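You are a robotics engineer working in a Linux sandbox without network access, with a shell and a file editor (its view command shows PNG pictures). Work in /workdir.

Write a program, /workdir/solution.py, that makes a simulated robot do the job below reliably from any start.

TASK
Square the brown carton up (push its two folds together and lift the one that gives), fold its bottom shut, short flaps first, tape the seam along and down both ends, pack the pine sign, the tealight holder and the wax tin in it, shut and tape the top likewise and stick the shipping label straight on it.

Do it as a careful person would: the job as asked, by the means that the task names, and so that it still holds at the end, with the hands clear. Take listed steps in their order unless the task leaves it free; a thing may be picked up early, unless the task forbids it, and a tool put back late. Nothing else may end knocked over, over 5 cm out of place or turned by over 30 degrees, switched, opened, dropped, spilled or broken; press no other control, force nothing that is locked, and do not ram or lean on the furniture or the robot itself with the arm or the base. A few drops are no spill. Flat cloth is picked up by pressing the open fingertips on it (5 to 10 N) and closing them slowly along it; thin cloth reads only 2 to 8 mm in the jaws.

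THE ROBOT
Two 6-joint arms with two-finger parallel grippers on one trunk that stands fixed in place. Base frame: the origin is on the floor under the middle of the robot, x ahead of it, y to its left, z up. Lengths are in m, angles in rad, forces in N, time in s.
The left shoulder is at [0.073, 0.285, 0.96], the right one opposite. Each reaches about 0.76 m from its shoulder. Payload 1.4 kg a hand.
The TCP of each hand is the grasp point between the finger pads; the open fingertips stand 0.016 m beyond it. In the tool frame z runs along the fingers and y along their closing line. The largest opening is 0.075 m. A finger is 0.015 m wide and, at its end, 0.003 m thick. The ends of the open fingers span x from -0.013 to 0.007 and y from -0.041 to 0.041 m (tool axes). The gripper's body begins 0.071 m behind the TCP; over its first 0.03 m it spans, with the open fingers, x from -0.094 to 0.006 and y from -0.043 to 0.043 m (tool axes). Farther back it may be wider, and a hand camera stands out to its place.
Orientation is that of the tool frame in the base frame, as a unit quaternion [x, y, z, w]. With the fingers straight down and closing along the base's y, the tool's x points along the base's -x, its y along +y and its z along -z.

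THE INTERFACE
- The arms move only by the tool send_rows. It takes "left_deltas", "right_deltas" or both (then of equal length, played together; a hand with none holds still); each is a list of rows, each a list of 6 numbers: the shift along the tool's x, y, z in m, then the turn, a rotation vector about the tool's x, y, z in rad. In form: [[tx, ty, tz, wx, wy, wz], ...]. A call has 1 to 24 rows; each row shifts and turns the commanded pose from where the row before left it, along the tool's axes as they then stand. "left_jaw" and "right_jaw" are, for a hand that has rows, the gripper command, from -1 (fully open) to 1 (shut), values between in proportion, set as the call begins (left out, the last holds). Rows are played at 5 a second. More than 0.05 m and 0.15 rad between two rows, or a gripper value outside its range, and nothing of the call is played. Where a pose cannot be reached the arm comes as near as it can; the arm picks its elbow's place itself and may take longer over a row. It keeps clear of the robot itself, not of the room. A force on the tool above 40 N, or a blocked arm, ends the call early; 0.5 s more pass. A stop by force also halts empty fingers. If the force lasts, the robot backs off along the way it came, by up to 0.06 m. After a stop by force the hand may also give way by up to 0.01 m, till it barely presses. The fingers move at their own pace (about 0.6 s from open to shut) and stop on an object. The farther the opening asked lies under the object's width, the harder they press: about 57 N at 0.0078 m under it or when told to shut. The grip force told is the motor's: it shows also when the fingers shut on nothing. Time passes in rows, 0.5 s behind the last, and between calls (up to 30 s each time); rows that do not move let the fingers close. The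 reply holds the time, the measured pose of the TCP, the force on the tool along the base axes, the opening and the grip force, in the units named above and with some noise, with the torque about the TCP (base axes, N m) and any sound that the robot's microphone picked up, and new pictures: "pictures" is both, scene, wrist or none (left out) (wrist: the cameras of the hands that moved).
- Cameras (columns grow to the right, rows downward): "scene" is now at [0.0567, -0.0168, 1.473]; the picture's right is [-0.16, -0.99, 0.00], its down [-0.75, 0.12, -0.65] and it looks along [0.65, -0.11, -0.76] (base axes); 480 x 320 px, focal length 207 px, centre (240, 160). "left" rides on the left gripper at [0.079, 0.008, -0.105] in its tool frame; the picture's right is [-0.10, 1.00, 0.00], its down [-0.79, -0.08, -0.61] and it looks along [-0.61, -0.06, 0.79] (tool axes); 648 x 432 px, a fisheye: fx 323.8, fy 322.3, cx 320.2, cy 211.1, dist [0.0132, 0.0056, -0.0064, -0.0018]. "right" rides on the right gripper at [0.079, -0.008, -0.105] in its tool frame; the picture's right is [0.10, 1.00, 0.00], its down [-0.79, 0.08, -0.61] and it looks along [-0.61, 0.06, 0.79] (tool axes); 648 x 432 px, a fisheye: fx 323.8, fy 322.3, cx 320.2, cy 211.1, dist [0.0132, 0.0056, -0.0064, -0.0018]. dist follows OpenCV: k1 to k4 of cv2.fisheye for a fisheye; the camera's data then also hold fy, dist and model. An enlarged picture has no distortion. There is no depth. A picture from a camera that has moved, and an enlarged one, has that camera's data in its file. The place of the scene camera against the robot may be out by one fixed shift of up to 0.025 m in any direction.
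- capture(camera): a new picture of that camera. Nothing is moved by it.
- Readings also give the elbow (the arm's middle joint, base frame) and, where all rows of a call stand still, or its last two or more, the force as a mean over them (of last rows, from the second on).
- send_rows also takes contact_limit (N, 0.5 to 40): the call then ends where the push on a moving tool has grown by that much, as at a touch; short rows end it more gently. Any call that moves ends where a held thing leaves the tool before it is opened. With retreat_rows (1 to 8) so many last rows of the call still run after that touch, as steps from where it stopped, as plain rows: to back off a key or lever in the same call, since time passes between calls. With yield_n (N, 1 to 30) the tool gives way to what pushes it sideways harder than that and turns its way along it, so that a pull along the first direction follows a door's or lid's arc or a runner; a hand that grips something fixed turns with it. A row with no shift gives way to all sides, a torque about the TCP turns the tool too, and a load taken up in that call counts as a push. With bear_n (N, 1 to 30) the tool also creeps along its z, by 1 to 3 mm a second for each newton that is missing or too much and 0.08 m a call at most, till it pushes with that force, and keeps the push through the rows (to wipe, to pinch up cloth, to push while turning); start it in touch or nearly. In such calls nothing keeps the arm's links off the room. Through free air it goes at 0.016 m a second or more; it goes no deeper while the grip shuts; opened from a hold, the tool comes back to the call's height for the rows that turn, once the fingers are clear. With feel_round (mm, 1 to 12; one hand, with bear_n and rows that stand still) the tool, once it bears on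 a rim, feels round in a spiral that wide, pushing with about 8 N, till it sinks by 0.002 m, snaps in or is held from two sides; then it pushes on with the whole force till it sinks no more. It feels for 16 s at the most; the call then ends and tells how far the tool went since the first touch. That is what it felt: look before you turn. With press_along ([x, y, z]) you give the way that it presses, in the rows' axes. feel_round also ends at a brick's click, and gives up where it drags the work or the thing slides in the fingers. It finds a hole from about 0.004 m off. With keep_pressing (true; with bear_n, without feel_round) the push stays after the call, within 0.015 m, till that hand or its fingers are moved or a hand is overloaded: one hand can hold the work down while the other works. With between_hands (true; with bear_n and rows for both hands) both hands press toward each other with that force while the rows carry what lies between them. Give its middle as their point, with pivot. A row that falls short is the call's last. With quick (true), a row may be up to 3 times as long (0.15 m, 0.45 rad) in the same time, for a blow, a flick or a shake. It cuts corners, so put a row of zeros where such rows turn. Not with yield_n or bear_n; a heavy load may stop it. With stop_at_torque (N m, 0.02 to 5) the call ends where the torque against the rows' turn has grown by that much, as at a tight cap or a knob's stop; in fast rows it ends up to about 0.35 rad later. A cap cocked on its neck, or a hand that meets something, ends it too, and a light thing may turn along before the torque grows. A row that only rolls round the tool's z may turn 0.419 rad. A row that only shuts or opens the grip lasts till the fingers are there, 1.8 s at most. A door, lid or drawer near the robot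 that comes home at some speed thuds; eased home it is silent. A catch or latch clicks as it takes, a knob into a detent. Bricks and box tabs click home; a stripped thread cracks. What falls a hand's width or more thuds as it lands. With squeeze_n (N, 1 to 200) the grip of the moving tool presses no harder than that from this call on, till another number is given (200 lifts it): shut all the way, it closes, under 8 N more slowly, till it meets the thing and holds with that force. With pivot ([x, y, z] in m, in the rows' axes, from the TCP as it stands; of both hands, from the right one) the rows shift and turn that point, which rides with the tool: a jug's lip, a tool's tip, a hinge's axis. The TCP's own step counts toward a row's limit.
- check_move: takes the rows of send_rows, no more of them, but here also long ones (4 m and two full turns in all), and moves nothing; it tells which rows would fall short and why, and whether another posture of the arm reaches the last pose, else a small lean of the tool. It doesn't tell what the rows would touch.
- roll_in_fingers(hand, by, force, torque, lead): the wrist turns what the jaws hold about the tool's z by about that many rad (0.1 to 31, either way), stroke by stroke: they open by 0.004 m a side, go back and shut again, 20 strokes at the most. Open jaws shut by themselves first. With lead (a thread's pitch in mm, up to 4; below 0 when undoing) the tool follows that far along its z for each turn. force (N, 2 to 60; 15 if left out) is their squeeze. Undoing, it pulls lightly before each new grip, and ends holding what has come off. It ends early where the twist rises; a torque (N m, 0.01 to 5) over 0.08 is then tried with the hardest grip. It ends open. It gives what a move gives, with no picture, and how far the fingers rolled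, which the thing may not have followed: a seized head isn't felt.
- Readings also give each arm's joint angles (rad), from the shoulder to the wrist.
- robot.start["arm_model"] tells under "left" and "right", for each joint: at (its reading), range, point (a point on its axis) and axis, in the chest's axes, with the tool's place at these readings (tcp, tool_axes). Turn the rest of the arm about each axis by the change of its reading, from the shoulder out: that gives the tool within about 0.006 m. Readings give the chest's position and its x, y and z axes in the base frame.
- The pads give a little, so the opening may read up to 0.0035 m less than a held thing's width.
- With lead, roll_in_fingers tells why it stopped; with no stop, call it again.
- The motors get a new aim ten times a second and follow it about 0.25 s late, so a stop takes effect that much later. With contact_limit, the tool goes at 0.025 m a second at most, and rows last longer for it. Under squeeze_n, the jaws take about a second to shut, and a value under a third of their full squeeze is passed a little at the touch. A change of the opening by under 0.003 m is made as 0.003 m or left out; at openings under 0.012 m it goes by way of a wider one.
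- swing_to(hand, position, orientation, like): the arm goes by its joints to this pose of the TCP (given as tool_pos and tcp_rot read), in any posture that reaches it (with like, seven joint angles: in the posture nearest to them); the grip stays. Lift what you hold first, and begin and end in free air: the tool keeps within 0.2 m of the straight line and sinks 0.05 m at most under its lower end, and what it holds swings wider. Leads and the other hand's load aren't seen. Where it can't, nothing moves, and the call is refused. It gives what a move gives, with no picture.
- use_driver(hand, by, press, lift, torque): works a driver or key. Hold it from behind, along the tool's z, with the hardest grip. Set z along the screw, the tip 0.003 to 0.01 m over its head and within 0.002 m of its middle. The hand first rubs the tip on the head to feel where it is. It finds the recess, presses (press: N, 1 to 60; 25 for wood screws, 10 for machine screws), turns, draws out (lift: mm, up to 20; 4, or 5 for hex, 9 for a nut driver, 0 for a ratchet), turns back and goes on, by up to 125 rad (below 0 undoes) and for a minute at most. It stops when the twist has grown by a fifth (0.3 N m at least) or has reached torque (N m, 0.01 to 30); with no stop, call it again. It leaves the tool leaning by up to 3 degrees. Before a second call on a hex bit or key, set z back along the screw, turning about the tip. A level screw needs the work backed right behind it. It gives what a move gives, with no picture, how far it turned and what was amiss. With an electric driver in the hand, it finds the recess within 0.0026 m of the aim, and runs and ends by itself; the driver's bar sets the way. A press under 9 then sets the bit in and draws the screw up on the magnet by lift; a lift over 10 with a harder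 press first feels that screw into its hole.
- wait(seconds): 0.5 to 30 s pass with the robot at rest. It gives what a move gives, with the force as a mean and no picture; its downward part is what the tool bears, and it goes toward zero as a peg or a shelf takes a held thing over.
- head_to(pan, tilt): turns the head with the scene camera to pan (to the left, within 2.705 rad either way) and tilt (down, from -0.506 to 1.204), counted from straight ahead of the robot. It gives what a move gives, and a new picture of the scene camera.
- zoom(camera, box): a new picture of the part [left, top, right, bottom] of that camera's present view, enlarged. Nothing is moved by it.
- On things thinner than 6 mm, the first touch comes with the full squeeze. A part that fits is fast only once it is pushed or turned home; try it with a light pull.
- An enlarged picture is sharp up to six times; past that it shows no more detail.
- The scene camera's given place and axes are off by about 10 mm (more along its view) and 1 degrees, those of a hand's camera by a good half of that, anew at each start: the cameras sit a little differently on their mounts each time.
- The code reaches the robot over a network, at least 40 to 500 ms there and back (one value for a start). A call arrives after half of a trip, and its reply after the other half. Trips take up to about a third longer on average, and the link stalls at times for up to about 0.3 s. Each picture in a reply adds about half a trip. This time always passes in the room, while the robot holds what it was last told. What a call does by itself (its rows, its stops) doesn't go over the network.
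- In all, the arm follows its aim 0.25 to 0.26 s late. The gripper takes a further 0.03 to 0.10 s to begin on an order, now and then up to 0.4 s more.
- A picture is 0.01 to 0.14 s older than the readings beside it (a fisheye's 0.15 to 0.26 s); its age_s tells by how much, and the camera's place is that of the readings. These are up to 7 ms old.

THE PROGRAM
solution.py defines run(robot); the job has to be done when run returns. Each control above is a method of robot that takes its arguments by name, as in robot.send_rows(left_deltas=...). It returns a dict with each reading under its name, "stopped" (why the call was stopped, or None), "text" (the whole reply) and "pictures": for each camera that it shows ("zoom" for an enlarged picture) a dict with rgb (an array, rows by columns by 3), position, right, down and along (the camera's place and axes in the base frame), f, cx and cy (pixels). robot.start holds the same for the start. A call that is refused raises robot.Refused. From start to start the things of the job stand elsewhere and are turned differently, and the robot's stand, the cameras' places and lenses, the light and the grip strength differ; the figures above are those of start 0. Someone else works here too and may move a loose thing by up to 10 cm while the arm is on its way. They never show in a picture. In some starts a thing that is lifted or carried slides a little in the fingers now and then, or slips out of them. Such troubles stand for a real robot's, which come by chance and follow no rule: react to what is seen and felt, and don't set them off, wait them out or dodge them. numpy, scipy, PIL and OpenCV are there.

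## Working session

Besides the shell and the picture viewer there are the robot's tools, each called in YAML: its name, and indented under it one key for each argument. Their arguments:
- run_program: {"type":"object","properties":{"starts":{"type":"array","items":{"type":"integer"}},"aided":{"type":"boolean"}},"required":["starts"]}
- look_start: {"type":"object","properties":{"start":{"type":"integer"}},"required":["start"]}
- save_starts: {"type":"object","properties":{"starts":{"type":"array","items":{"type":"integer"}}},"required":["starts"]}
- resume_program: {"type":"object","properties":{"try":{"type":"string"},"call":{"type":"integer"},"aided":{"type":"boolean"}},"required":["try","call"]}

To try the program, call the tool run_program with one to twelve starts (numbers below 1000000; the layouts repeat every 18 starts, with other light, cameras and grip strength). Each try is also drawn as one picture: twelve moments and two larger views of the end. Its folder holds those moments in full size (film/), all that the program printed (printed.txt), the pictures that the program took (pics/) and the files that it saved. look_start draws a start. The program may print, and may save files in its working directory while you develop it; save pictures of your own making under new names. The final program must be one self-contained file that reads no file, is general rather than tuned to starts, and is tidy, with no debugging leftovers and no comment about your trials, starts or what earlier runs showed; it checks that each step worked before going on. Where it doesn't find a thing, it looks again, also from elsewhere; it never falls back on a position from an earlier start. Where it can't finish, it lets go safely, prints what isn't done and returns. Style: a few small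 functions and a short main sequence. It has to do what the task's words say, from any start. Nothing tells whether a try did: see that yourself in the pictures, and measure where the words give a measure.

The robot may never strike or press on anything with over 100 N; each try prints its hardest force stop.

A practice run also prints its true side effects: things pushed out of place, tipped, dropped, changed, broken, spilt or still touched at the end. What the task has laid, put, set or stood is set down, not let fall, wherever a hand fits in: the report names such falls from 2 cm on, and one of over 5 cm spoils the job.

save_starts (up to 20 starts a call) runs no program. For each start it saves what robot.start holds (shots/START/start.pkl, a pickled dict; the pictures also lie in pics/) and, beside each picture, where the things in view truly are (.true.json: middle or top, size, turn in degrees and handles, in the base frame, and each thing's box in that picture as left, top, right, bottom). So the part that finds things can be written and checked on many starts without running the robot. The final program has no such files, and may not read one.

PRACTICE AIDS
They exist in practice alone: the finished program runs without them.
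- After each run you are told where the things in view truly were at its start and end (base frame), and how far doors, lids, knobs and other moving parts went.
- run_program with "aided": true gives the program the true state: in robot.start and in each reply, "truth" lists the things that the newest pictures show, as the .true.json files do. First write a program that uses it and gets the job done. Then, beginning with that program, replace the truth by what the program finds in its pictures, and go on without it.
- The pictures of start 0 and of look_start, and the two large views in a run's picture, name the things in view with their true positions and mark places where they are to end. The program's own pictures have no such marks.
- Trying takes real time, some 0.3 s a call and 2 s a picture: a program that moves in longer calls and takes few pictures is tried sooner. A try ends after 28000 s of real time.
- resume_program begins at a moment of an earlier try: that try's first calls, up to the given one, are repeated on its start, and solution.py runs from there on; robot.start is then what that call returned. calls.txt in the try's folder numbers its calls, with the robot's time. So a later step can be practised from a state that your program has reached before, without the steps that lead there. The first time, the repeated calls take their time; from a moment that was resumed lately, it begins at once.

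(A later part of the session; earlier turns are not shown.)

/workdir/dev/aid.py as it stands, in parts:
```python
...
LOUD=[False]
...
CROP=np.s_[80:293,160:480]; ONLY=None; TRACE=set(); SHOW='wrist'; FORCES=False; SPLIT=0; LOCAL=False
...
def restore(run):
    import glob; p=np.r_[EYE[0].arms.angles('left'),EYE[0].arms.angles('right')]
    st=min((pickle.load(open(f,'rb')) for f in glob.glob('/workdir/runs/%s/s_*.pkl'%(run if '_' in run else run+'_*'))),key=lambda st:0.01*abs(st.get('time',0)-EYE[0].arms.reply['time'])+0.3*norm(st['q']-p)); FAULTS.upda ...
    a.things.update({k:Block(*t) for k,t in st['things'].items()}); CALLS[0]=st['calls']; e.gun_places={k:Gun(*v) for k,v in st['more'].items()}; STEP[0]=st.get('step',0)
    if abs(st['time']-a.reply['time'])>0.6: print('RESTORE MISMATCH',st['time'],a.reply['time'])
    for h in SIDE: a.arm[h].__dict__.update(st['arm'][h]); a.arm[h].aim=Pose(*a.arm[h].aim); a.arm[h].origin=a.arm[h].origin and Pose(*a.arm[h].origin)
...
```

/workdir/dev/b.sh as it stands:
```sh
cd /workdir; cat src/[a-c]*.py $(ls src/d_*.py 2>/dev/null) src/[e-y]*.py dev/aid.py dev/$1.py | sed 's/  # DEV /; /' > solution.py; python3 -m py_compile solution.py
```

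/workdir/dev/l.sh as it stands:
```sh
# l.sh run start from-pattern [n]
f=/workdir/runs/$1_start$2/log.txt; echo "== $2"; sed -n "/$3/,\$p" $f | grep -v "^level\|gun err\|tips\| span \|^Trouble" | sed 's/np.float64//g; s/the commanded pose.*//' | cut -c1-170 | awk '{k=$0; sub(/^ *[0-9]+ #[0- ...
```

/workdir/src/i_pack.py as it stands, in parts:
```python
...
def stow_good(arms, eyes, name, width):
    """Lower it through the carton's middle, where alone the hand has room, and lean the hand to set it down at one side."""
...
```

```bash
cd /workdir; for d in runs/188_start* runs/194_start*; do echo "${d#runs/} $(grep -h 'pinched\|^label' $d/log.txt | sed 's/.*pinched//' | awk '/label/{l=$0; next} {if(l!="")printf " | %s", l; l=""; printf "%s",$0}' | sed 's/gap //g')"; done; sh dev/l.sh 194 117 "STEP 11" 16; sh dev/l.sh 194 125 "STEP 9" 24; grep -h " set \|wax " runs/194_start{119,121}/log.txt | cut -c1-200
```

```text
188_start101  | label [0.537 0.428 4.822] (0 -1 -1) 0.0129 (3 0 5) 0.0073 (-8 -4 -17) 0.0003
188_start104  | label [ 0.404  0.357 -0.107] (-6 -6 -4) 0.0129 (-6 -5 -8) 0.0057 (3 -3 -3) 0.0002
188_start108  | label [0.631 0.351 2.311] (-1 0 -2) 0.0127 (-3 0 0) 0.0058 (-2 0 -4) 0.0002
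188_start109  | label [0.503 0.406 0.118] (-2 1 -2) 0.0127 (-1 1 2) 0.0067 (-4 -1 -6) 0.0002
188_start110 
188_start111  | label [ 0.569  0.49  -2.517] (-1 -1 -1) 0.0128 (0 -1 3) 0.0061 (-1 -1 1) 0.0002
188_start112  | label [ 0.592  0.334 -5.467] (-1 0 -1) 0.0129 (2 0 3) 0.0077 (6 -1 9) 0.0073 | label [ 0.593  0.334 -5.279] (-1 -2 -3) 0.0133 (-4 -2 -9) 0.0059 (-3 -2 -4) 0.0003
188_start113  | label [0.568 0.447 5.175] (-1 -1 -2) 0.0127 (1 0 2) 0.0065 (-7 -2 -13) 0.0003
188_start114  | label [0.648 0.456 3.1  ] (-1 -1 -1) 0.0127 (1 -1 3) 0.0067 (-1 -1 -7) 0.0002
188_start115 
188_start116  | label [ 0.476  0.477 -0.407] (-1 -2 -1) 0.0129 (-1 -2 -1) 0.0065 (-6 -2 -5) 0.0003
188_start117 
194_start110  | label [ 0.562  0.345 -1.979] (0 -1 0) 0.0128 (2 -1 1) 0.0064 (-2 2 -3) 0.0002
194_start115 
194_start117  | label [0.571 0.394 0.389] (0 -2 -1) 0.0128 (3 -2 5) 0.0064 (-7 -5 -12) 0.0003
194_start118  | label [ 0.497  0.552 -3.304] (0 -1 0) 0.0129 (3 -1 2) 0.0073 (-1 -3 -7) 0.0003
194_start119  | label [0.542 0.426 4.409] (-1 -1 -2) 0.0127 (2 0 4) 0.0068 (6 0 10) 0.0067 | label [0.542 0.426 4.649] (-2 1 -2) 0.0127 (1 1 3) 0.0068 (-8 -3 -18) 0.0002
194_start120  | label [ 0.565  0.389 -9.477] (-1 -2 -1) 0.0129 (1 -2 4) 0.0073 (-1 0 -8) 0.0003
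194_start121  | label [ 0.631  0.382 -2.146] (-1 0 -2) 0.013 (2 0 2) 0.0075 (7 0 8) 0.0073 | label [ 0.632  0.382 -2.154] (-2 -1 -1) 0.0132 (-9 -3 -12) 0.006 (-5 -3 -5) 0.0003
194_start122 
194_start123 
194_start124  | label [0.441 0.446 4.845] (-1 -1 -1) 0.013 (2 0 2) 0.0067 (-6 -4 -11) 0.0002
194_start125  | label [ 0.461  0.368 -0.874] (0 -2 0) 0.0129 (-1 -2 -1) 0.0057 (-2 -3 -2) 0.0004
194_start126  | label [0.629 0.349 2.689] (-1 0 -2) 0.0129 (-2 0 -1) 0.0056 (-2 0 -1) 0.0
== 117
 922 #424 STEP 11 packing the wax tin
 922 #424 > pick_good
#432 T pack>pick_good: the fingers have come down on the wax tin
 934 #433 > let_go
 945 #442 > pick_good
 966 #452 > stow_good
 980 #458 set (-10 -2 -15)
[('pine', '(44 0 17)', 0), ('teal', '(-41 5 25)', 4), ('wax ', '(48 3 40)', 0)]
 994 #463 STEP 12 folding the short top flaps
1024 #477 BOX 3 (0.388 -0.075) y-3 a90[ 3 -3 95 98]
1024 #477 STEP 13 shutting and taping the top
1024 #478 > shut_long_flaps
1024 #479 > tow
1051 #490 BOX 3 (0.388 0.023) y-25 a90[ 4 -3 93 98]
1053 #492 BOX 3 (0.385 0.028) y-26 a90[ 4 -3 93 98]
1057 #495 BOX 3 (0.385 0.028) y-26 a90[ 3  0 96 95]
== 125
 722 #372 STEP 9 packing the pine sign
 722 #372 > pick_good
#384 T pack>pick_good>play>play: the arm was stopped: stopped in row 4 (right hand): the held thing left the tool; 
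 737 #385 > let_go
     #386 REACH left [0.222 0.501 1.031] [ 0.9  0.2  1.4  1.6 -0.  -0. ] [-0.08]
 747 #394 BOX 3 (0.384 -0.081) y0 a90[  4  -3 -27 -23] ?
 747 #395 > pick_good
 766 #407 > stow_good
 782 #414 set (-2 -3 -5)
[('pine', '(35 -1 17)', 0), ('teal', '(-13 -409 35)', 0), ('wax ', '(-8 -311 29)', 0)]
 796 #419 STEP 10 packing the tealight holder
 796 #419 > pick_good
 810 #430 > stow_good
 819 #434 BOX 3 (0.384 -0.081) y-0 a90[  4  -3 -27 -23] Q 0.92 0.14 0.85
 828 #438 set (0 0 -5)
[('pine', '(35 -1 17)', 0), ('teal', '(-33 -5 24)', 0), ('wax ', '(-8 -311 29)', 0)]
 842 #443 STEP 11 packing the wax tin
 842 #443 > pick_good
 857 #453 > stow_good
 865 #457 BOX 3 (0.384 -0.082) y0 a90[  4  -3 -27 -23] Q 0.92 0.14 0.85
 874 #461 set (-2 -3 -4)
[('pine', '(35 0 17)', 0), ('teal', '(-34 -4 24)', 0), ('wax ', '(34 -2 40)', 0)]
 888 #466 STEP 12 folding the short top flaps
     #469 REACH right [ 0.385 -0.241  0.884] [-0.3  0.5  1.8  1.3  1.  -2.1] [-0.09]
 877 #421 set (-1 0 -3)
[('pine', '(33 2 17)', 0), ('teal', '(-23 -299 35)', 0), ('wax ', '(-29 -209 29)', 0)]
 924 #444 set (-7 -6 -7)
[('pine', '(34 2 17)', 0), ('teal', '(-22 7 25)', 4), ('wax ', '(-29 -209 29)', 0)]
 939 #449 STEP 11 packing the wax tin
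 969 #466 set (-9 -2 -18)
[('pine', '(37 3 17)', 0), ('teal', '(-31 3 24)', 0), ('wax ', '(37 -5 40)', 0)]
 797 #383 set (-2 3 -12)
[('pine', '(35 -6 17)', 0), ('teal', '(71 -464 35)', 0), ('wax ', '(45 -370 29)', 0)]
 842 #406 set (-10 -6 -8)
[('pine', '(36 -6 17)', 0), ('teal', '(-19 3 24)', 0), ('wax ', '(46 -370 29)', 0)]
 856 #411 STEP 11 packing the wax tin
 887 #428 set (-11 -1 -19)
[('pine', '(41 -6 17)', 0), ('teal', '(-19 2 24)', 0), ('wax ', '(46 -1 40)', 0)]
```

```bash
cd /workdir; grep "stow_good" runs/194_start121/log.txt; cat > dev/m3.py <<'E'
TRACE={'stow_good'}; SHOW='wrist'; SPLIT=1; FORCES=True; LOUD=[1]; CROP=np.s_[40:400,50:590]
def main(arms,eyes):
    restore('194_start121')
    stow_good(arms,eyes,'tealight holder',0.052)
E
sh dev/b.sh m3
```

```text
 780 #376 > stow_good
 825 #399 > stow_good
 870 #421 > stow_good
```

```bash
cd /workdir && ls src dev && wc -l src/*.py && cat dev/m1.py && cat dev/m3.py && cat dev/final.sh && cat dev/b.sh
```

```text
dev:
aid.py
b.sh
cal1.py
cal2.py
cal3.py
cal4.py
col.py
cr.py
e1.py
e10.py
e11.py
e12.py
e13.py
e14.py
e15.py
e16.py
e17.py
e18.py
e19.py
e2.py
e20.py
e21.py
e22.py
e23.py
e24.py
e25.py
e26.py
e27.py
e28.py
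e29.py
e3.py
e30.py
e31.py
e4.py
e5.py
e6.py
e7.py
e8.py
e9.py
f1.py
f2.py
f3.py
f4.py
final.sh
fitj.py
kin.py
l.sh
l1.py
last.sh
lay.py
lay0.pkl
lay1.pkl
lay10.pkl
lay11.pkl
lay12.pkl
lay13.pkl
lay14.pkl
lay15.pkl
lay16.pkl
lay17.pkl
lay2.pkl
lay3.pkl
lay4.pkl
lay5.pkl
lay6.pkl
lay7.pkl
lay8.pkl
lay9.pkl
lib0.py
lib1.py
lib2.py
lib3.py
lo.py
m1.py
m2.py
m3.py
m4.py
mk.sh
mont.py
mounts.pkl
o.py
off.py
oo.py
ortho.py
p.sh
p1.py
p2.py
r1.py
s1.py
s2.py
s3.py
st.py
sub.py
t1.py
t2.py
t3.py
tp.py
v1.py
v2.py
v3.py
v4.py
vis.py
vt.py
wp.py

src:
a_geometry.py
b_arms.py
c_things.py
d_eyes.py
d_find.py
d_gauge.py
d_head.py
e_square.py
f_turn.py
g_flaps.py
h_tape.py
i_pack.py
j_label.py
y_flow.py
z_main.py
   104 src/a_geometry.py
   345 src/b_arms.py
   116 src/c_things.py
   222 src/d_eyes.py
   159 src/d_find.py
    80 src/d_gauge.py
   200 src/d_head.py
   162 src/e_square.py
   197 src/f_turn.py
   170 src/g_flaps.py
   170 src/h_tape.py
   131 src/i_pack.py
   123 src/j_label.py
    69 src/y_flow.py
    18 src/z_main.py
  2266 total
TRACE=set(); SHOW='zoom'; TRIES=2
def main(arms,eyes):
    steps(arms,eyes)
TRACE={'stow_good'}; SHOW='wrist'; SPLIT=1; FORCES=True; LOUD=[1]; CROP=np.s_[40:400,50:590]
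def main(arms,eyes):
    restore('194_start121')
    stow_good(arms,eyes,'tealight holder',0.052)
cd /workdir; python3 - <<'P'
import glob,re
parts=[re.sub(r'  # DEV .*','',open(f).read()).strip('\n') for f in sorted(glob.glob('src/[a-z]*.py'))]
open('solution.py','w').write('\n\n\n'.join(parts)+'\n')
P
python3 -m py_compile solution.py; wc solution.py
cd /workdir; cat src/[a-c]*.py $(ls src/d_*.py 2>/dev/null) src/[e-y]*.py dev/aid.py dev/$1.py | sed 's/  # DEV /; /' > solution.py; python3 -m py_compile solution.py
```

```bash
cd /workdir && cat src/y_flow.py src/z_main.py
```

```text
# ---------------------------------------------------------------- the job


def look_round(arms, eyes):
    arms.park()
    eyes.survey()
    eyes.gauge_arms()
    eyes.take_stock()
    eyes.site = choose_site(arms, eyes.box)
    eyes.gun_places = dict(home=eyes.lying_gun, stand=gun_stand(arms))
    for name in GOODS:
        eyes.good(name)


STEPS = [('finding the things', look_round),
         ('laying the tape gun aside', move_gun, 'stand'),
         ('squaring the carton up', square_up),
         ('standing it bottom up', turn_to, BOTTOM_UP),
         ('easing the short bottom flaps', ease_bottom),
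         ('folding the short bottom flaps', fold_short_flaps),
         ('shutting and taping the bottom', seal),
         ('turning the carton upright', turn_to, UPRIGHT),
         ('opening it wide', open_up),
         *((f'packing the {name}', pack, name) for name in GOODS),
         ('folding the short top flaps', fold_short_flaps),
         ('shutting and taping the top', seal),
         ('putting the tape gun back', move_gun, 'home'),
         ('laying the label on', put_label),
         ('rubbing the label on', rub_label)]
TRIES = 4


def let_go(arms, eyes):
    """Ease off, put back what is carried and take both hands out of the way."""
    for hand, arm in arms.arm.items():
        arm.bias = ZERO
        if arm.origin is not None and arms.gap(hand) < 0.01:
            arm.take()
    arms.things['carton'] = eyes.box.block()._replace(half=eyes.box.block().half + 0.02)
    pinching = {hand: 0.03 for hand, arm in arms.arm.items() if arm.origin is None and arm.opening < 0.0005 < arms.gap(hand)}
    with contextlib.suppress(Trouble):
        arms.move(rest=3, opening=pinching, **{hand: Pose(arms.where(hand, TIP), arms.reading(hand)[1]) for hand in SIDE})
    for hand, arm in arms.arm.items():
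        for _ in range(4):
            with contextlib.suppress(Trouble):
                arms.withdraw(hand)
            if arms.things['carton'].gap(arms.where(hand)) > 0.02:
                break
        if arm.origin is not None:
            arms.move(step=0.015, **{hand: arms.aim(hand).moved(0.06 * UP)})
            arms.set_down(hand, arm.origin, 0.075)
    arms.park()


def attempt(arms, eyes, title, step, *what):
    """Do a step; after trouble, let go, look at everything anew and try it again. Tells whether it is done."""
    for count in range(TRIES):
        try:
            if count:
                let_go(arms, eyes)
                eyes.take_stock()
            step(arms, eyes, *what)
            eyes.or_else = []
            return True
        except (Trouble, arms.robot.Refused) as trouble:
            print(f'Trouble {title}: {trouble}')  # DEV troubled(arms, eyes, title, trouble)
    return False


def give_up(arms, eyes):
    """Let go of everything, and put the tape gun back if that can be done."""
    for step, *what in ((let_go,), (move_gun, 'home'))[:2 if eyes.gun_places else 1]:
        with contextlib.suppress(Trouble, arms.robot.Refused):
            step(arms, eyes, *what)


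def run(robot):
    arms = Arms(robot)
    eyes = Eyes(robot, arms)
    for index, step in enumerate(STEPS):
        if not attempt(arms, eyes, *step):
            give_up(arms, eyes)
            print('Not done: ' + '; '.join(title for title, *_ in STEPS[index:]) + '.')
            return
    print('The carton is packed, taped and labelled.')
```

```bash
cd /workdir && cat src/a_geometry.py src/b_arms.py
```

```text
"""Square up a flat carton, close and tape its bottom, pack it, close and tape its top, and label it."""
import contextlib
import functools
import itertools
import re
from collections import namedtuple

import cv2
import numpy as np
from scipy.optimize import least_squares
from scipy.spatial.transform import Rotation as Rot

# ---------------------------------------------------------------- geometry

AHEAD, LEFT, UP = np.eye(3)
ZERO = np.zeros(3)
SIDE = {'left': 1.0, 'right': -1.0}
OTHER = {'left': 'right', 'right': 'left'}
TABLE = 0.74
BOARD = TABLE + 0.015
TIP = np.array([-0.003, 0.0, 0.016])


class Trouble(Exception):
    """A step did not go as planned."""


def expect(holds, what):
    if not holds:
        raise Trouble(what)


def norm(v):
    return np.linalg.norm(v, axis=-1)


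def unit(v):
    return np.asarray(v, float) / norm(v)[..., None]


def cos(degrees):
    return np.cos(np.radians(degrees))


def sin(degrees):
    return np.sin(np.radians(degrees))


def wrap(degrees, period=360):
    return (degrees + period / 2) % period - period / 2


def turn(axis, degrees):
    return Rot.from_rotvec(unit(axis) * np.radians(degrees)).as_matrix()


def yawed(degrees):
    c, s = cos(degrees), sin(degrees)
    return np.array([[c, -s, 0], [s, c, 0], [0, 0, 1]])


def yaw_of(v):
    return np.degrees(np.arctan2(v[1], v[0]))


def frame(z, x):
    """Axes with the given z, and with x as near to the given x as can be."""
    z = unit(z)
    x = unit(x - z * (x @ z))
    return np.column_stack([x, np.cross(z, x), z])


def on_table(point):
    return np.array([point[0], point[1], TABLE])


class Pose(namedtuple('Pose', 'point axes force at', defaults=(ZERO, TIP))):
    """Where the work point `at` (tool axes) is to be, how the tool is turned, and with what force it pushes."""

    @property
    def tcp(self):
        return self.point - self.axes @ self.at

    def moved(self, by):
        return self._replace(point=self.point + by)

    def back(self, by):
        return self.moved(-by * self.axes[:, 2])

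    def pushing(self, force):
        return self._replace(force=force)


class Block(namedtuple('Block', 'middle axes half')):
    """A thing's bounding box."""

    def corners(self, margin=0.0):
        return self.middle + list(itertools.product((-1, 1), repeat=3)) * (self.half + margin) @ self.axes.T

    def gap(self, points):
        out = np.abs((points - self.middle) @ self.axes) - self.half
        return norm(np.maximum(out, 0)) + np.minimum(out.max(-1), 0)


# ---------------------------------------------------------------- the arms

LOW = np.array([-2.5, -1.536, 0.3, -1.536, -1.536, -2.059])
HIGH = np.array([2.5, 2.059, 3.054, 1.536, 1.536, 2.059])
EASY_LOW = np.where(np.arange(6) == 2, 0.8, LOW)  # a straighter elbow makes the joints' friction read as a large force
DRAG = np.array([0.005, 0.016, 0.019, 0.02, 0.018, 0.013])
STIFFNESS = np.array([80.0, 80, 80, 10, 10, 10])
PLATE = Block(np.array([-0.04, 0, 0.875]), np.eye(3), np.array([0.2, 0.42, 0.022]))
PALM = [(x, y, -0.085, 0.016) for x in (-0.08, -0.044, -0.008) for y in (-0.035, 0, 0.035)]
PALM += [(0.085, 0, -0.112, 0.022), (0.04, 0, -0.12, 0.01), (-0.044, 0, -0.11, 0.03), (-0.044, 0, -0.166, 0.03)]
FINGER = np.array([(-0.044, 0.034, -0.068, 0.014), (-0.032, 0.021, -0.046, 0.014), (-0.018, 0.008, -0.022, 0.011)])
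BODY_BALLS = 11 + len(PALM) + 2 * len(FINGER) + 2


# How far each arm's six joints and its shoulder are from what the robot takes them to be; see Eyes.gauge_arms.
AS_TOLD = np.zeros(9)
FAULTS = dict.fromkeys(SIDE, AS_TOLD)


def shoulder(hand, fault):
    return fault[6:] + [0.06, 0.3 * SIDE[hand], 0.96]


def chain(hand, q, fault=None):
    """The tool's place and axes, and points along the arm, for the motors' angles q."""
    fault = FAULTS[hand] if fault is None else fault
    yaw, lift, elbow, pitch, side, roll = np.moveaxis(q + fault[:6], -1, 0)[..., None]
    out = np.cos(yaw) * AHEAD + np.sin(yaw) * LEFT

    def ray(angle):
        return np.cos(angle) * out + np.sin(angle) * UP

    fore = np.pi / 2 - lift - elbow
    points = [shoulder(hand, fault) + 0.02 * out]
    for length, angle in ((0.264, fore + elbow), (0.06, fore + np.pi / 2), (0.245, fore), (0.074, fore - pitch)):
        points.append(points[-1] + length * ray(angle))
    z = np.cos(side) * ray(fore - pitch) + np.sin(side) * np.cross(UP, out)
    under = ray(fore - pitch - np.pi / 2)
    x = np.cos(roll) * under + np.sin(roll) * np.cross(z, under)
    return points[-1] + 0.044 * x + 0.1662 * z, np.stack([x, np.cross(z, x), z], -1), points


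def solve(hand, tcp, axes, fault=None):
    """The motors' angles for a pose, and by how much the tightest joint keeps within its range."""
    fault = FAULTS[hand] if fault is None else fault
    x, z = axes[..., 0], axes[..., 2]
    w = tcp - 0.1662 * z - 0.044 * x - shoulder(hand, fault)
    out = unit(w * [1, 1, 0])
    side = np.arcsin(np.clip((z * np.cross(UP, out)).sum(-1), -1, 1))
    dip = np.arctan2(-z[..., 2], (z * out).sum(-1))
    r, h = norm(w[..., :2]) - 0.02 - 0.074 * np.cos(dip), w[..., 2] + 0.074 * np.sin(dip)
    a, b, d = 0.264, np.hypot(0.245, 0.06), np.hypot(r, h)
    upper = np.arctan2(h, r) + np.arccos(np.clip((a * a + d * d - b * b) / (2 * a * d), -1, 1))
    fore = np.arctan2(h - a * np.sin(upper), r - a * np.cos(upper)) - np.arctan2(0.06, 0.245)
    under = -np.sin(dip)[..., None] * out - np.cos(dip)[..., None] * UP
    roll = np.arctan2((x * np.cross(z, under)).sum(-1), (x * under).sum(-1))
    q = np.stack([np.arctan2(w[..., 1], w[..., 0]), np.pi / 2 - upper, upper - fore, dip + fore, side, roll], -1) - fault[:6]
    return q, np.minimum(np.minimum(q - LOW, HIGH - q).min(-1), 10 * (a + b - d))


def joints(hand, poses):
    return solve(hand, np.array([p.tcp for p in poses]), np.array([p.axes for p in poses]))


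def jacobian(hand, q, at):
    tcp, axes, _ = chain(hand, q + 1e-4 * np.eye(7, 6))
    points = tcp + axes @ at
    return (points[:6] - points[6]) / 1e-4


def sag(hand, q):
    """How far the joints hang below their motors, by their play and under the arm's weight."""
    tcp, axes, (root, elbow, bend, wrist, knuckle) = chain(hand, q + 1e-4 * np.eye(7, 6))
    energy = (7.4 * (root + elbow) + 4.9 * (bend + wrist) + 3.9 * (wrist + knuckle) + 7.8 * (tcp + axes @ [-0.035, 0, -0.105])) @ UP
    torque = (energy[6] - energy[:6]) / 1e-4
    return 0.06 * torque / STIFFNESS + 0.004 * np.tanh(torque / 0.1)


def balls(hand, q, opening=0.0, held=(), fault=None):
    """Balls (x, y, z, radius) that fill the arm, the hand and what it holds, all but the fingertips."""
    tcp, axes, (root, elbow, bend, wrist, knuckle) = chain(hand, q, fault)
    fingers = [(FINGER + [0, opening / 2, 0, 0]) * [1, k, 1, 1] for k in (-1, 1)]
    tool = np.vstack([PALM, *fingers, np.reshape(held, (-1, 4))])
    links = [(root, elbow, k, 0.042) for k in (0.4, 0.7, 1)] + [(bend, wrist, k / 6, 0.037) for k in range(7)]
    links += [(wrist, knuckle, 0.6, 0.042)]
    middles = np.concatenate([np.stack([a + k * (b - a) for a, b, k, _ in links], -2),
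                              tcp[..., None, :] + tool[:, :3] @ np.swapaxes(axes, -1, -2)], -2)
    radii = np.broadcast_to([link[3] for link in links] + list(tool[:, 3]), middles.shape[:-1])
    return np.concatenate([middles, radii[..., None]], -1)


def apart(a, b):
    a, b = a[..., :, None, :], b[..., None, :, :]
    return (norm(a[..., :3] - b[..., :3]) - a[..., 3] - b[..., 3]).min((-1, -2))


class Arm:
    """One soft arm. It is led ahead of its joints' friction and bent by the force that is wanted."""

    def __init__(self, name, q):
        self.name = name
        self.opening = 0.075
        self.take()
        self.restart(q)

    def pose(self, q):
        return chain(self.name, q + sag(self.name, q))[:2]

    def restart(self, q, sure=False):
        tcp, axes = self.pose(q)
        self.command, self.aim, self.sure = chain(self.name, q, AS_TOLD)[:2], Pose(tcp + axes @ TIP, axes), sure
        self.lead, self.bias = np.zeros(6), ZERO

    def take(self, held=(), weight=0.0, weight_at=ZERO, origin=None):
        """Note the load, as balls in the tool's axes, and the pose in which it was taken."""
        self.held, self.weight, self.weight_at, self.origin = held, weight, weight_at, origin

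    def balls(self, q):
        tips = [(-0.003, k * self.opening / 2, 0.008, 0.01) for k in (-1, 1)]
        return balls(self.name, q, self.opening, [*tips, *self.held])

    def row(self, aim):
        """Step the command toward aim, and give that step as a row."""
        before, q = joints(self.name, [self.aim, aim])[0]
        self.aim, self.lead = aim, np.clip(self.lead + 8 * (q - before), -DRAG, DRAG)
        torque = jacobian(self.name, q, aim.at) @ aim.force + self.weight * jacobian(self.name, q, self.weight_at) @ UP
        q = solve(self.name, aim.tcp + self.bias, aim.axes)[0] - sag(self.name, q) + self.lead + torque / STIFFNESS
        tcp, axes, _ = chain(self.name, np.clip(q, LOW + 0.02, HIGH - 0.02), AS_TOLD)
        p, R = self.command
        shift, spin = R.T @ (tcp - p), Rot.from_matrix(R.T @ axes).as_rotvec()
        k = 1 / max(1, norm(shift) / 0.049, norm(spin) / 0.148)
        self.command = p + k * R @ shift, R @ Rot.from_rotvec(k * spin).as_matrix()
        return [float(k * v) for v in (*shift, *spin)]


def of_hand(value, hand):
    return value.get(hand) if isinstance(value, dict) else value


def between(a, b, k):
    start = a.tcp + a.axes @ b.at
    spin = Rot.from_matrix(a.axes.T @ b.axes).as_rotvec()
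    return Pose(start + k * (b.point - start), a.axes @ Rot.from_rotvec(k * spin).as_matrix(),
                a.force + k * (b.force - a.force), b.at)


def row_count(a, b, step):
    shift = norm(a.tcp + a.axes @ b.at - b.point) / step
    spin = Rot.from_matrix(a.axes.T @ b.axes).magnitude() / min(0.13, 0.06 + 3 * step)
    return int(np.ceil(max(1, shift, spin, norm(b.force - a.force) / 2.5) - 1e-6))


class Arms:
    """Both arms, the newest readings, and the things that the arms have to keep clear of."""

    def __init__(self, robot):
        self.robot, self.reply, self.things, self.heard = robot, robot.start, {}, set()
        self.arm = {hand: Arm(hand, self.angles(hand)) for hand in SIDE}
        self.chance = np.random.default_rng(0)

    def angles(self, hand):
        return solve(hand, np.array(self.reply[hand + '_tool_pos']), Rot.from_quat(self.reply[hand + '_tcp_rot']).as_matrix(), AS_TOLD)[0]

    def reading(self, hand):
        return self.arm[hand].pose(self.angles(hand))

    def aim(self, hand):
        return self.arm[hand].aim

    def where(self, hand, at=None):
        tcp, axes = self.reading(hand)
        return tcp + axes @ (self.aim(hand).at if at is None else at)

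    def lag(self, hand):
        return self.aim(hand).point - self.where(hand)

    def held_up(self, hand):
        return (self.where(hand, ZERO) - self.aim(hand).tcp)[2]

    def span(self):
        return norm(self.where('left') - self.where('right'))

    def gap(self, hand):
        return self.reply[hand + '_finger_gap']

    def body(self, hand):
        return self.arm[hand].balls(self.angles(hand))

    def move(self, step=0.03, rest=0, opening=None, **ways):
        """Lead each named hand through its pose or list of poses; two hands keep in step."""
        ways, aims = {h: [self.aim(h)] + ([w] if isinstance(w, Pose) else list(w)) for h, w in ways.items()}, []
        for i in range(1, min(map(len, ways.values()))):
            count = max(row_count(w[i - 1], w[i], step) for w in ways.values())
            aims += [{hand: between(w[i - 1], w[i], (k + 1) / count) for hand, w in ways.items()} for k in range(count)]
        aims += aims[-1:] * rest
        jaws = {hand: of_hand(opening, hand) for hand in ways if of_hand(opening, hand) is not None}
        for hand, width in jaws.items():
            self.arm[hand].opening = width
        while aims:
            aims = aims[self.play(aims[:24], jaws):]

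    def play(self, aims, jaws):
        """Send one row for each of the aims, and tell how many were played. That open fingers lose touch is no trouble."""
        arms = [self.arm[hand] for hand in aims[0]]
        self.reply = self.robot.send_rows(**{arm.name + '_deltas': [arm.row(aim[arm.name]) for aim in aims] for arm in arms},
                                          **{hand + '_jaw': 1 - width / 0.0375 for hand, width in jaws.items()})
        self.heard.update(re.findall(r'\w+', ' '.join(re.findall(r'^heard.*', self.reply['text'], re.M))))
        short = re.findall(r'(\w+) hand out of reach.*?: row ([\d, ]+).*?short by ([\d.]+)', self.reply['text'])
        if not self.reply['stopped'] and all(len(rows.split()) * float(by) < 0.015 for _, rows, by in short):
            for hand, _, _ in short:
                self.arm[hand].sure = False
            return len(aims)
        lost = re.search(r'row (\d+) \((\w+) hand\): the held thing left', self.reply['stopped'] or '')
        if lost and lost[2] in SIDE and self.arm[lost[2]].opening > 0:
            for arm in arms:
                arm.command, arm.aim = chain(arm.name, self.angles(arm.name), AS_TOLD)[:2], aims[:int(lost[1])][-1][arm.name]
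            return int(lost[1])
        for arm in arms:
            arm.restart(self.angles(arm.name))
        raise Trouble('the arm was stopped: ' + (self.reply['stopped'] or 'out of reach'))

    def grip(self, **openings):
        self.move(rest=4, opening=openings, **{hand: self.aim(hand) for hand in openings})

    def trim(self, hand, *directions):
        """Make up for what the hand lags behind its aim, in all directions or in the given ones."""
        lag, arm = self.lag(hand), self.arm[hand]
        arm.bias = np.clip(arm.bias + 0.8 * (sum(d * (d @ lag) for d in directions) if directions else lag), -0.03, 0.03)

    def reach(self, step=0.012, **poses):
        """Move hands through free air to their poses, and make up for what they fall short."""
        self.move(step=step, rest=1, **poses)
        for _ in range(2):
            if max(norm(self.lag(hand)) for hand in poses) < 0.005:
                return
            for hand in poses:
                self.trim(hand)
            self.move(rest=2, **poses)

    def clearance(self, body, ignore=()):
        middles, radii = body[..., :3], body[..., 3]
        gaps = [thing.gap(middles) for name, thing in self.things.items() if name not in ignore]
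        gaps = np.min([middles[..., 2] - TABLE, PLATE.gap(middles), *gaps], 0) - radii
        return np.minimum(gaps.min(-1), apart(body[..., :2, :], body[..., 11:, :]))

    def room(self, ignore=(), opening=0.0, **ways):
        """How much room (m) the arms have in the tightest of these poses; a joint near its end counts as tight."""
        rooms, bodies = [], []
        for hand, poses in ways.items():
            q, margin = joints(hand, poses)
            width = of_hand(opening, hand)
            bodies.append(balls(hand, q, width, self.arm[hand].held))
            believed = balls(hand, q, width, fault=AS_TOLD)
            rooms += [margin.min() / 6, self.clearance(bodies[-1], ignore).min(), (PLATE.gap(believed[..., :3]) - believed[..., 3]).min()]
        return min(rooms + [apart(*bodies).min() + 0.01] if len(bodies) == 2 else rooms)

    def route(self, hand, goal, other, ignore):
        """Joint angles along a smooth way to goal that keeps clear of the things and of the other arm's way."""
        arm, t = self.arm[hand], np.linspace(0, 1, len(other))[:, None]
        a, b = np.clip(joints(hand, [arm.aim, goal])[0], LOW, HIGH)
        low = np.min([a, b, EASY_LOW], 0)

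        def way(bends):
            return np.clip(a + t * (b - a) + 3 * t * (1 - t) * ((1 - t) * bends[:, :1] + t * bends[:, 1:]), low, HIGH)

        def shortfall(bends):
            body = arm.balls(way(bends))
            gaps = np.minimum(self.clearance(body, ignore), apart(body[..., 5::2, :], other[..., 5::2, :]) - 0.015)
            need = np.minimum(gaps[0, 0] + 0.12 * t.T, gaps[0, -1] + 0.12 * (1 - t.T))
            return np.maximum(np.minimum(need, 0.03) - gaps, 0).max(1)

        raised = np.array([joints(hand, [pose.back(0.02).moved(by * UP) for pose in (arm.aim, goal)])[0] for by in (0.05, 0.12)])
        tries = np.concatenate([np.zeros((1, 2, 6)), raised - [(2 * a + b) / 3, (a + 2 * b) / 3]])
        for spread in (0.35, 0.35, 0.25, 0.25, 0.15, 0.15, 0.1, 0.1):
            best = tries[None, np.argmin(100 * shortfall(tries) + 0.2 * norm(tries).sum(1))]
            if shortfall(best)[0] < 0.002:
                break
            tries = np.concatenate([best, best + spread * self.chance.normal(size=(100, 2, 6))])
        return way(best)[0]

    def travel(self, opening=None, ignore=(), **goals):
        """Bring hands through free air to their goals, and settle them there."""
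        for hand in goals:
            self.arm[hand].opening = max(self.arm[hand].opening, of_hand(opening, hand) or 0)
            if not self.arm[hand].sure:
                self.resume(hand)
        bodies, ways = {hand: np.repeat(self.body(hand)[None], 17, 0) for hand in SIDE}, {}
        for hand, goal in goals.items():
            ways[hand] = self.route(hand, goal, bodies[OTHER[hand]], ignore)
            bodies[hand] = self.arm[hand].balls(ways[hand])
            self.arm[hand].bias = ZERO
        stride = max(np.abs(np.diff(q, axis=0)).max() for q in ways.values())
        every = max(k for k in (1, 2, 4) if k == 1 or k * stride < 0.12)
        for hand, q in ways.items():
            tcp, axes, _ = chain(hand, q[every:-1:every])
            ways[hand] = [Pose(p, R, ZERO, ZERO) for p, R in zip(tcp, axes)] + [goals[hand]]
        self.move(step=0.045, rest=1, opening=opening, **ways)
        for hand in goals:
            self.trim(hand)

    def resume(self, hand):
        """Tell the arm its pose anew, as the command is not known after a stop."""
        q = np.clip(self.angles(hand), LOW + 0.02, HIGH - 0.02)
        tcp, axes, _ = chain(hand, q, AS_TOLD)
        with contextlib.suppress(self.robot.Refused):
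            self.reply = self.robot.swing_to(hand=hand, position=tcp.tolist(), orientation=Rot.from_matrix(axes).as_quat().tolist())
            self.arm[hand].restart(q, sure=True)

    def withdraw(self, *hands, by=0.04):
        """Ease off, and draw the fingers back and up out of the work."""
        aims = {hand: self.aim(hand).pushing(ZERO) for hand in hands}
        self.move(step=0.015, **{hand: [aim, aim.back(by).moved(0.4 * by * UP)] for hand, aim in aims.items()})

    def set_down(self, hand, pose, opening):
        """Lower the load at a pose till it is borne, and let it go."""
        self.travel(**{hand: pose.moved(0.045 * UP)})
        for height in (0.022, 0.011, 0.002, -0.007):
            self.move(step=0.006, rest=1, **{hand: pose.moved(height * UP)})  # DEV log(self, 'down %.0f held up %.0f F%s' % (1000 * height, 1000 * self.held_up(hand), fmt(self.reply[hand + '_force'])))
            if self.held_up(hand) > 0.006:
                break
        pose = pose.moved((height + self.held_up(hand) - 0.002) * UP)
        self.arm[hand].take()
        self.move(**{hand: pose})
        self.grip(**{hand: opening})
        self.move(step=0.02, **{hand: pose.back(0.08)})

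    def park(self, *hands, aside=0.5):
        """Take hands up and aside, out of the head's view."""
        self.travel(**{h: Pose(np.array([0.22, aside * SIDE[h], 0.975]), down(np.interp(aside, [0.1, 0.5], [-45, 50]) * SIDE[h])) for h in hands or SIDE})


def down(yaw=0.0):
    """Fingers straight down, the hand's camera on the side that is nearest at yaw 0."""
    return yawed(yaw) @ np.diag([-1.0, 1, -1])


def in_step(*moments):
    return {hand: [moment[hand] for moment in moments] for hand in moments[0]}


def best(score, *choices):
    """The combination of choices that scores highest; of equals, the first."""
    return max(itertools.product(*choices), key=lambda c: score(*c))
```

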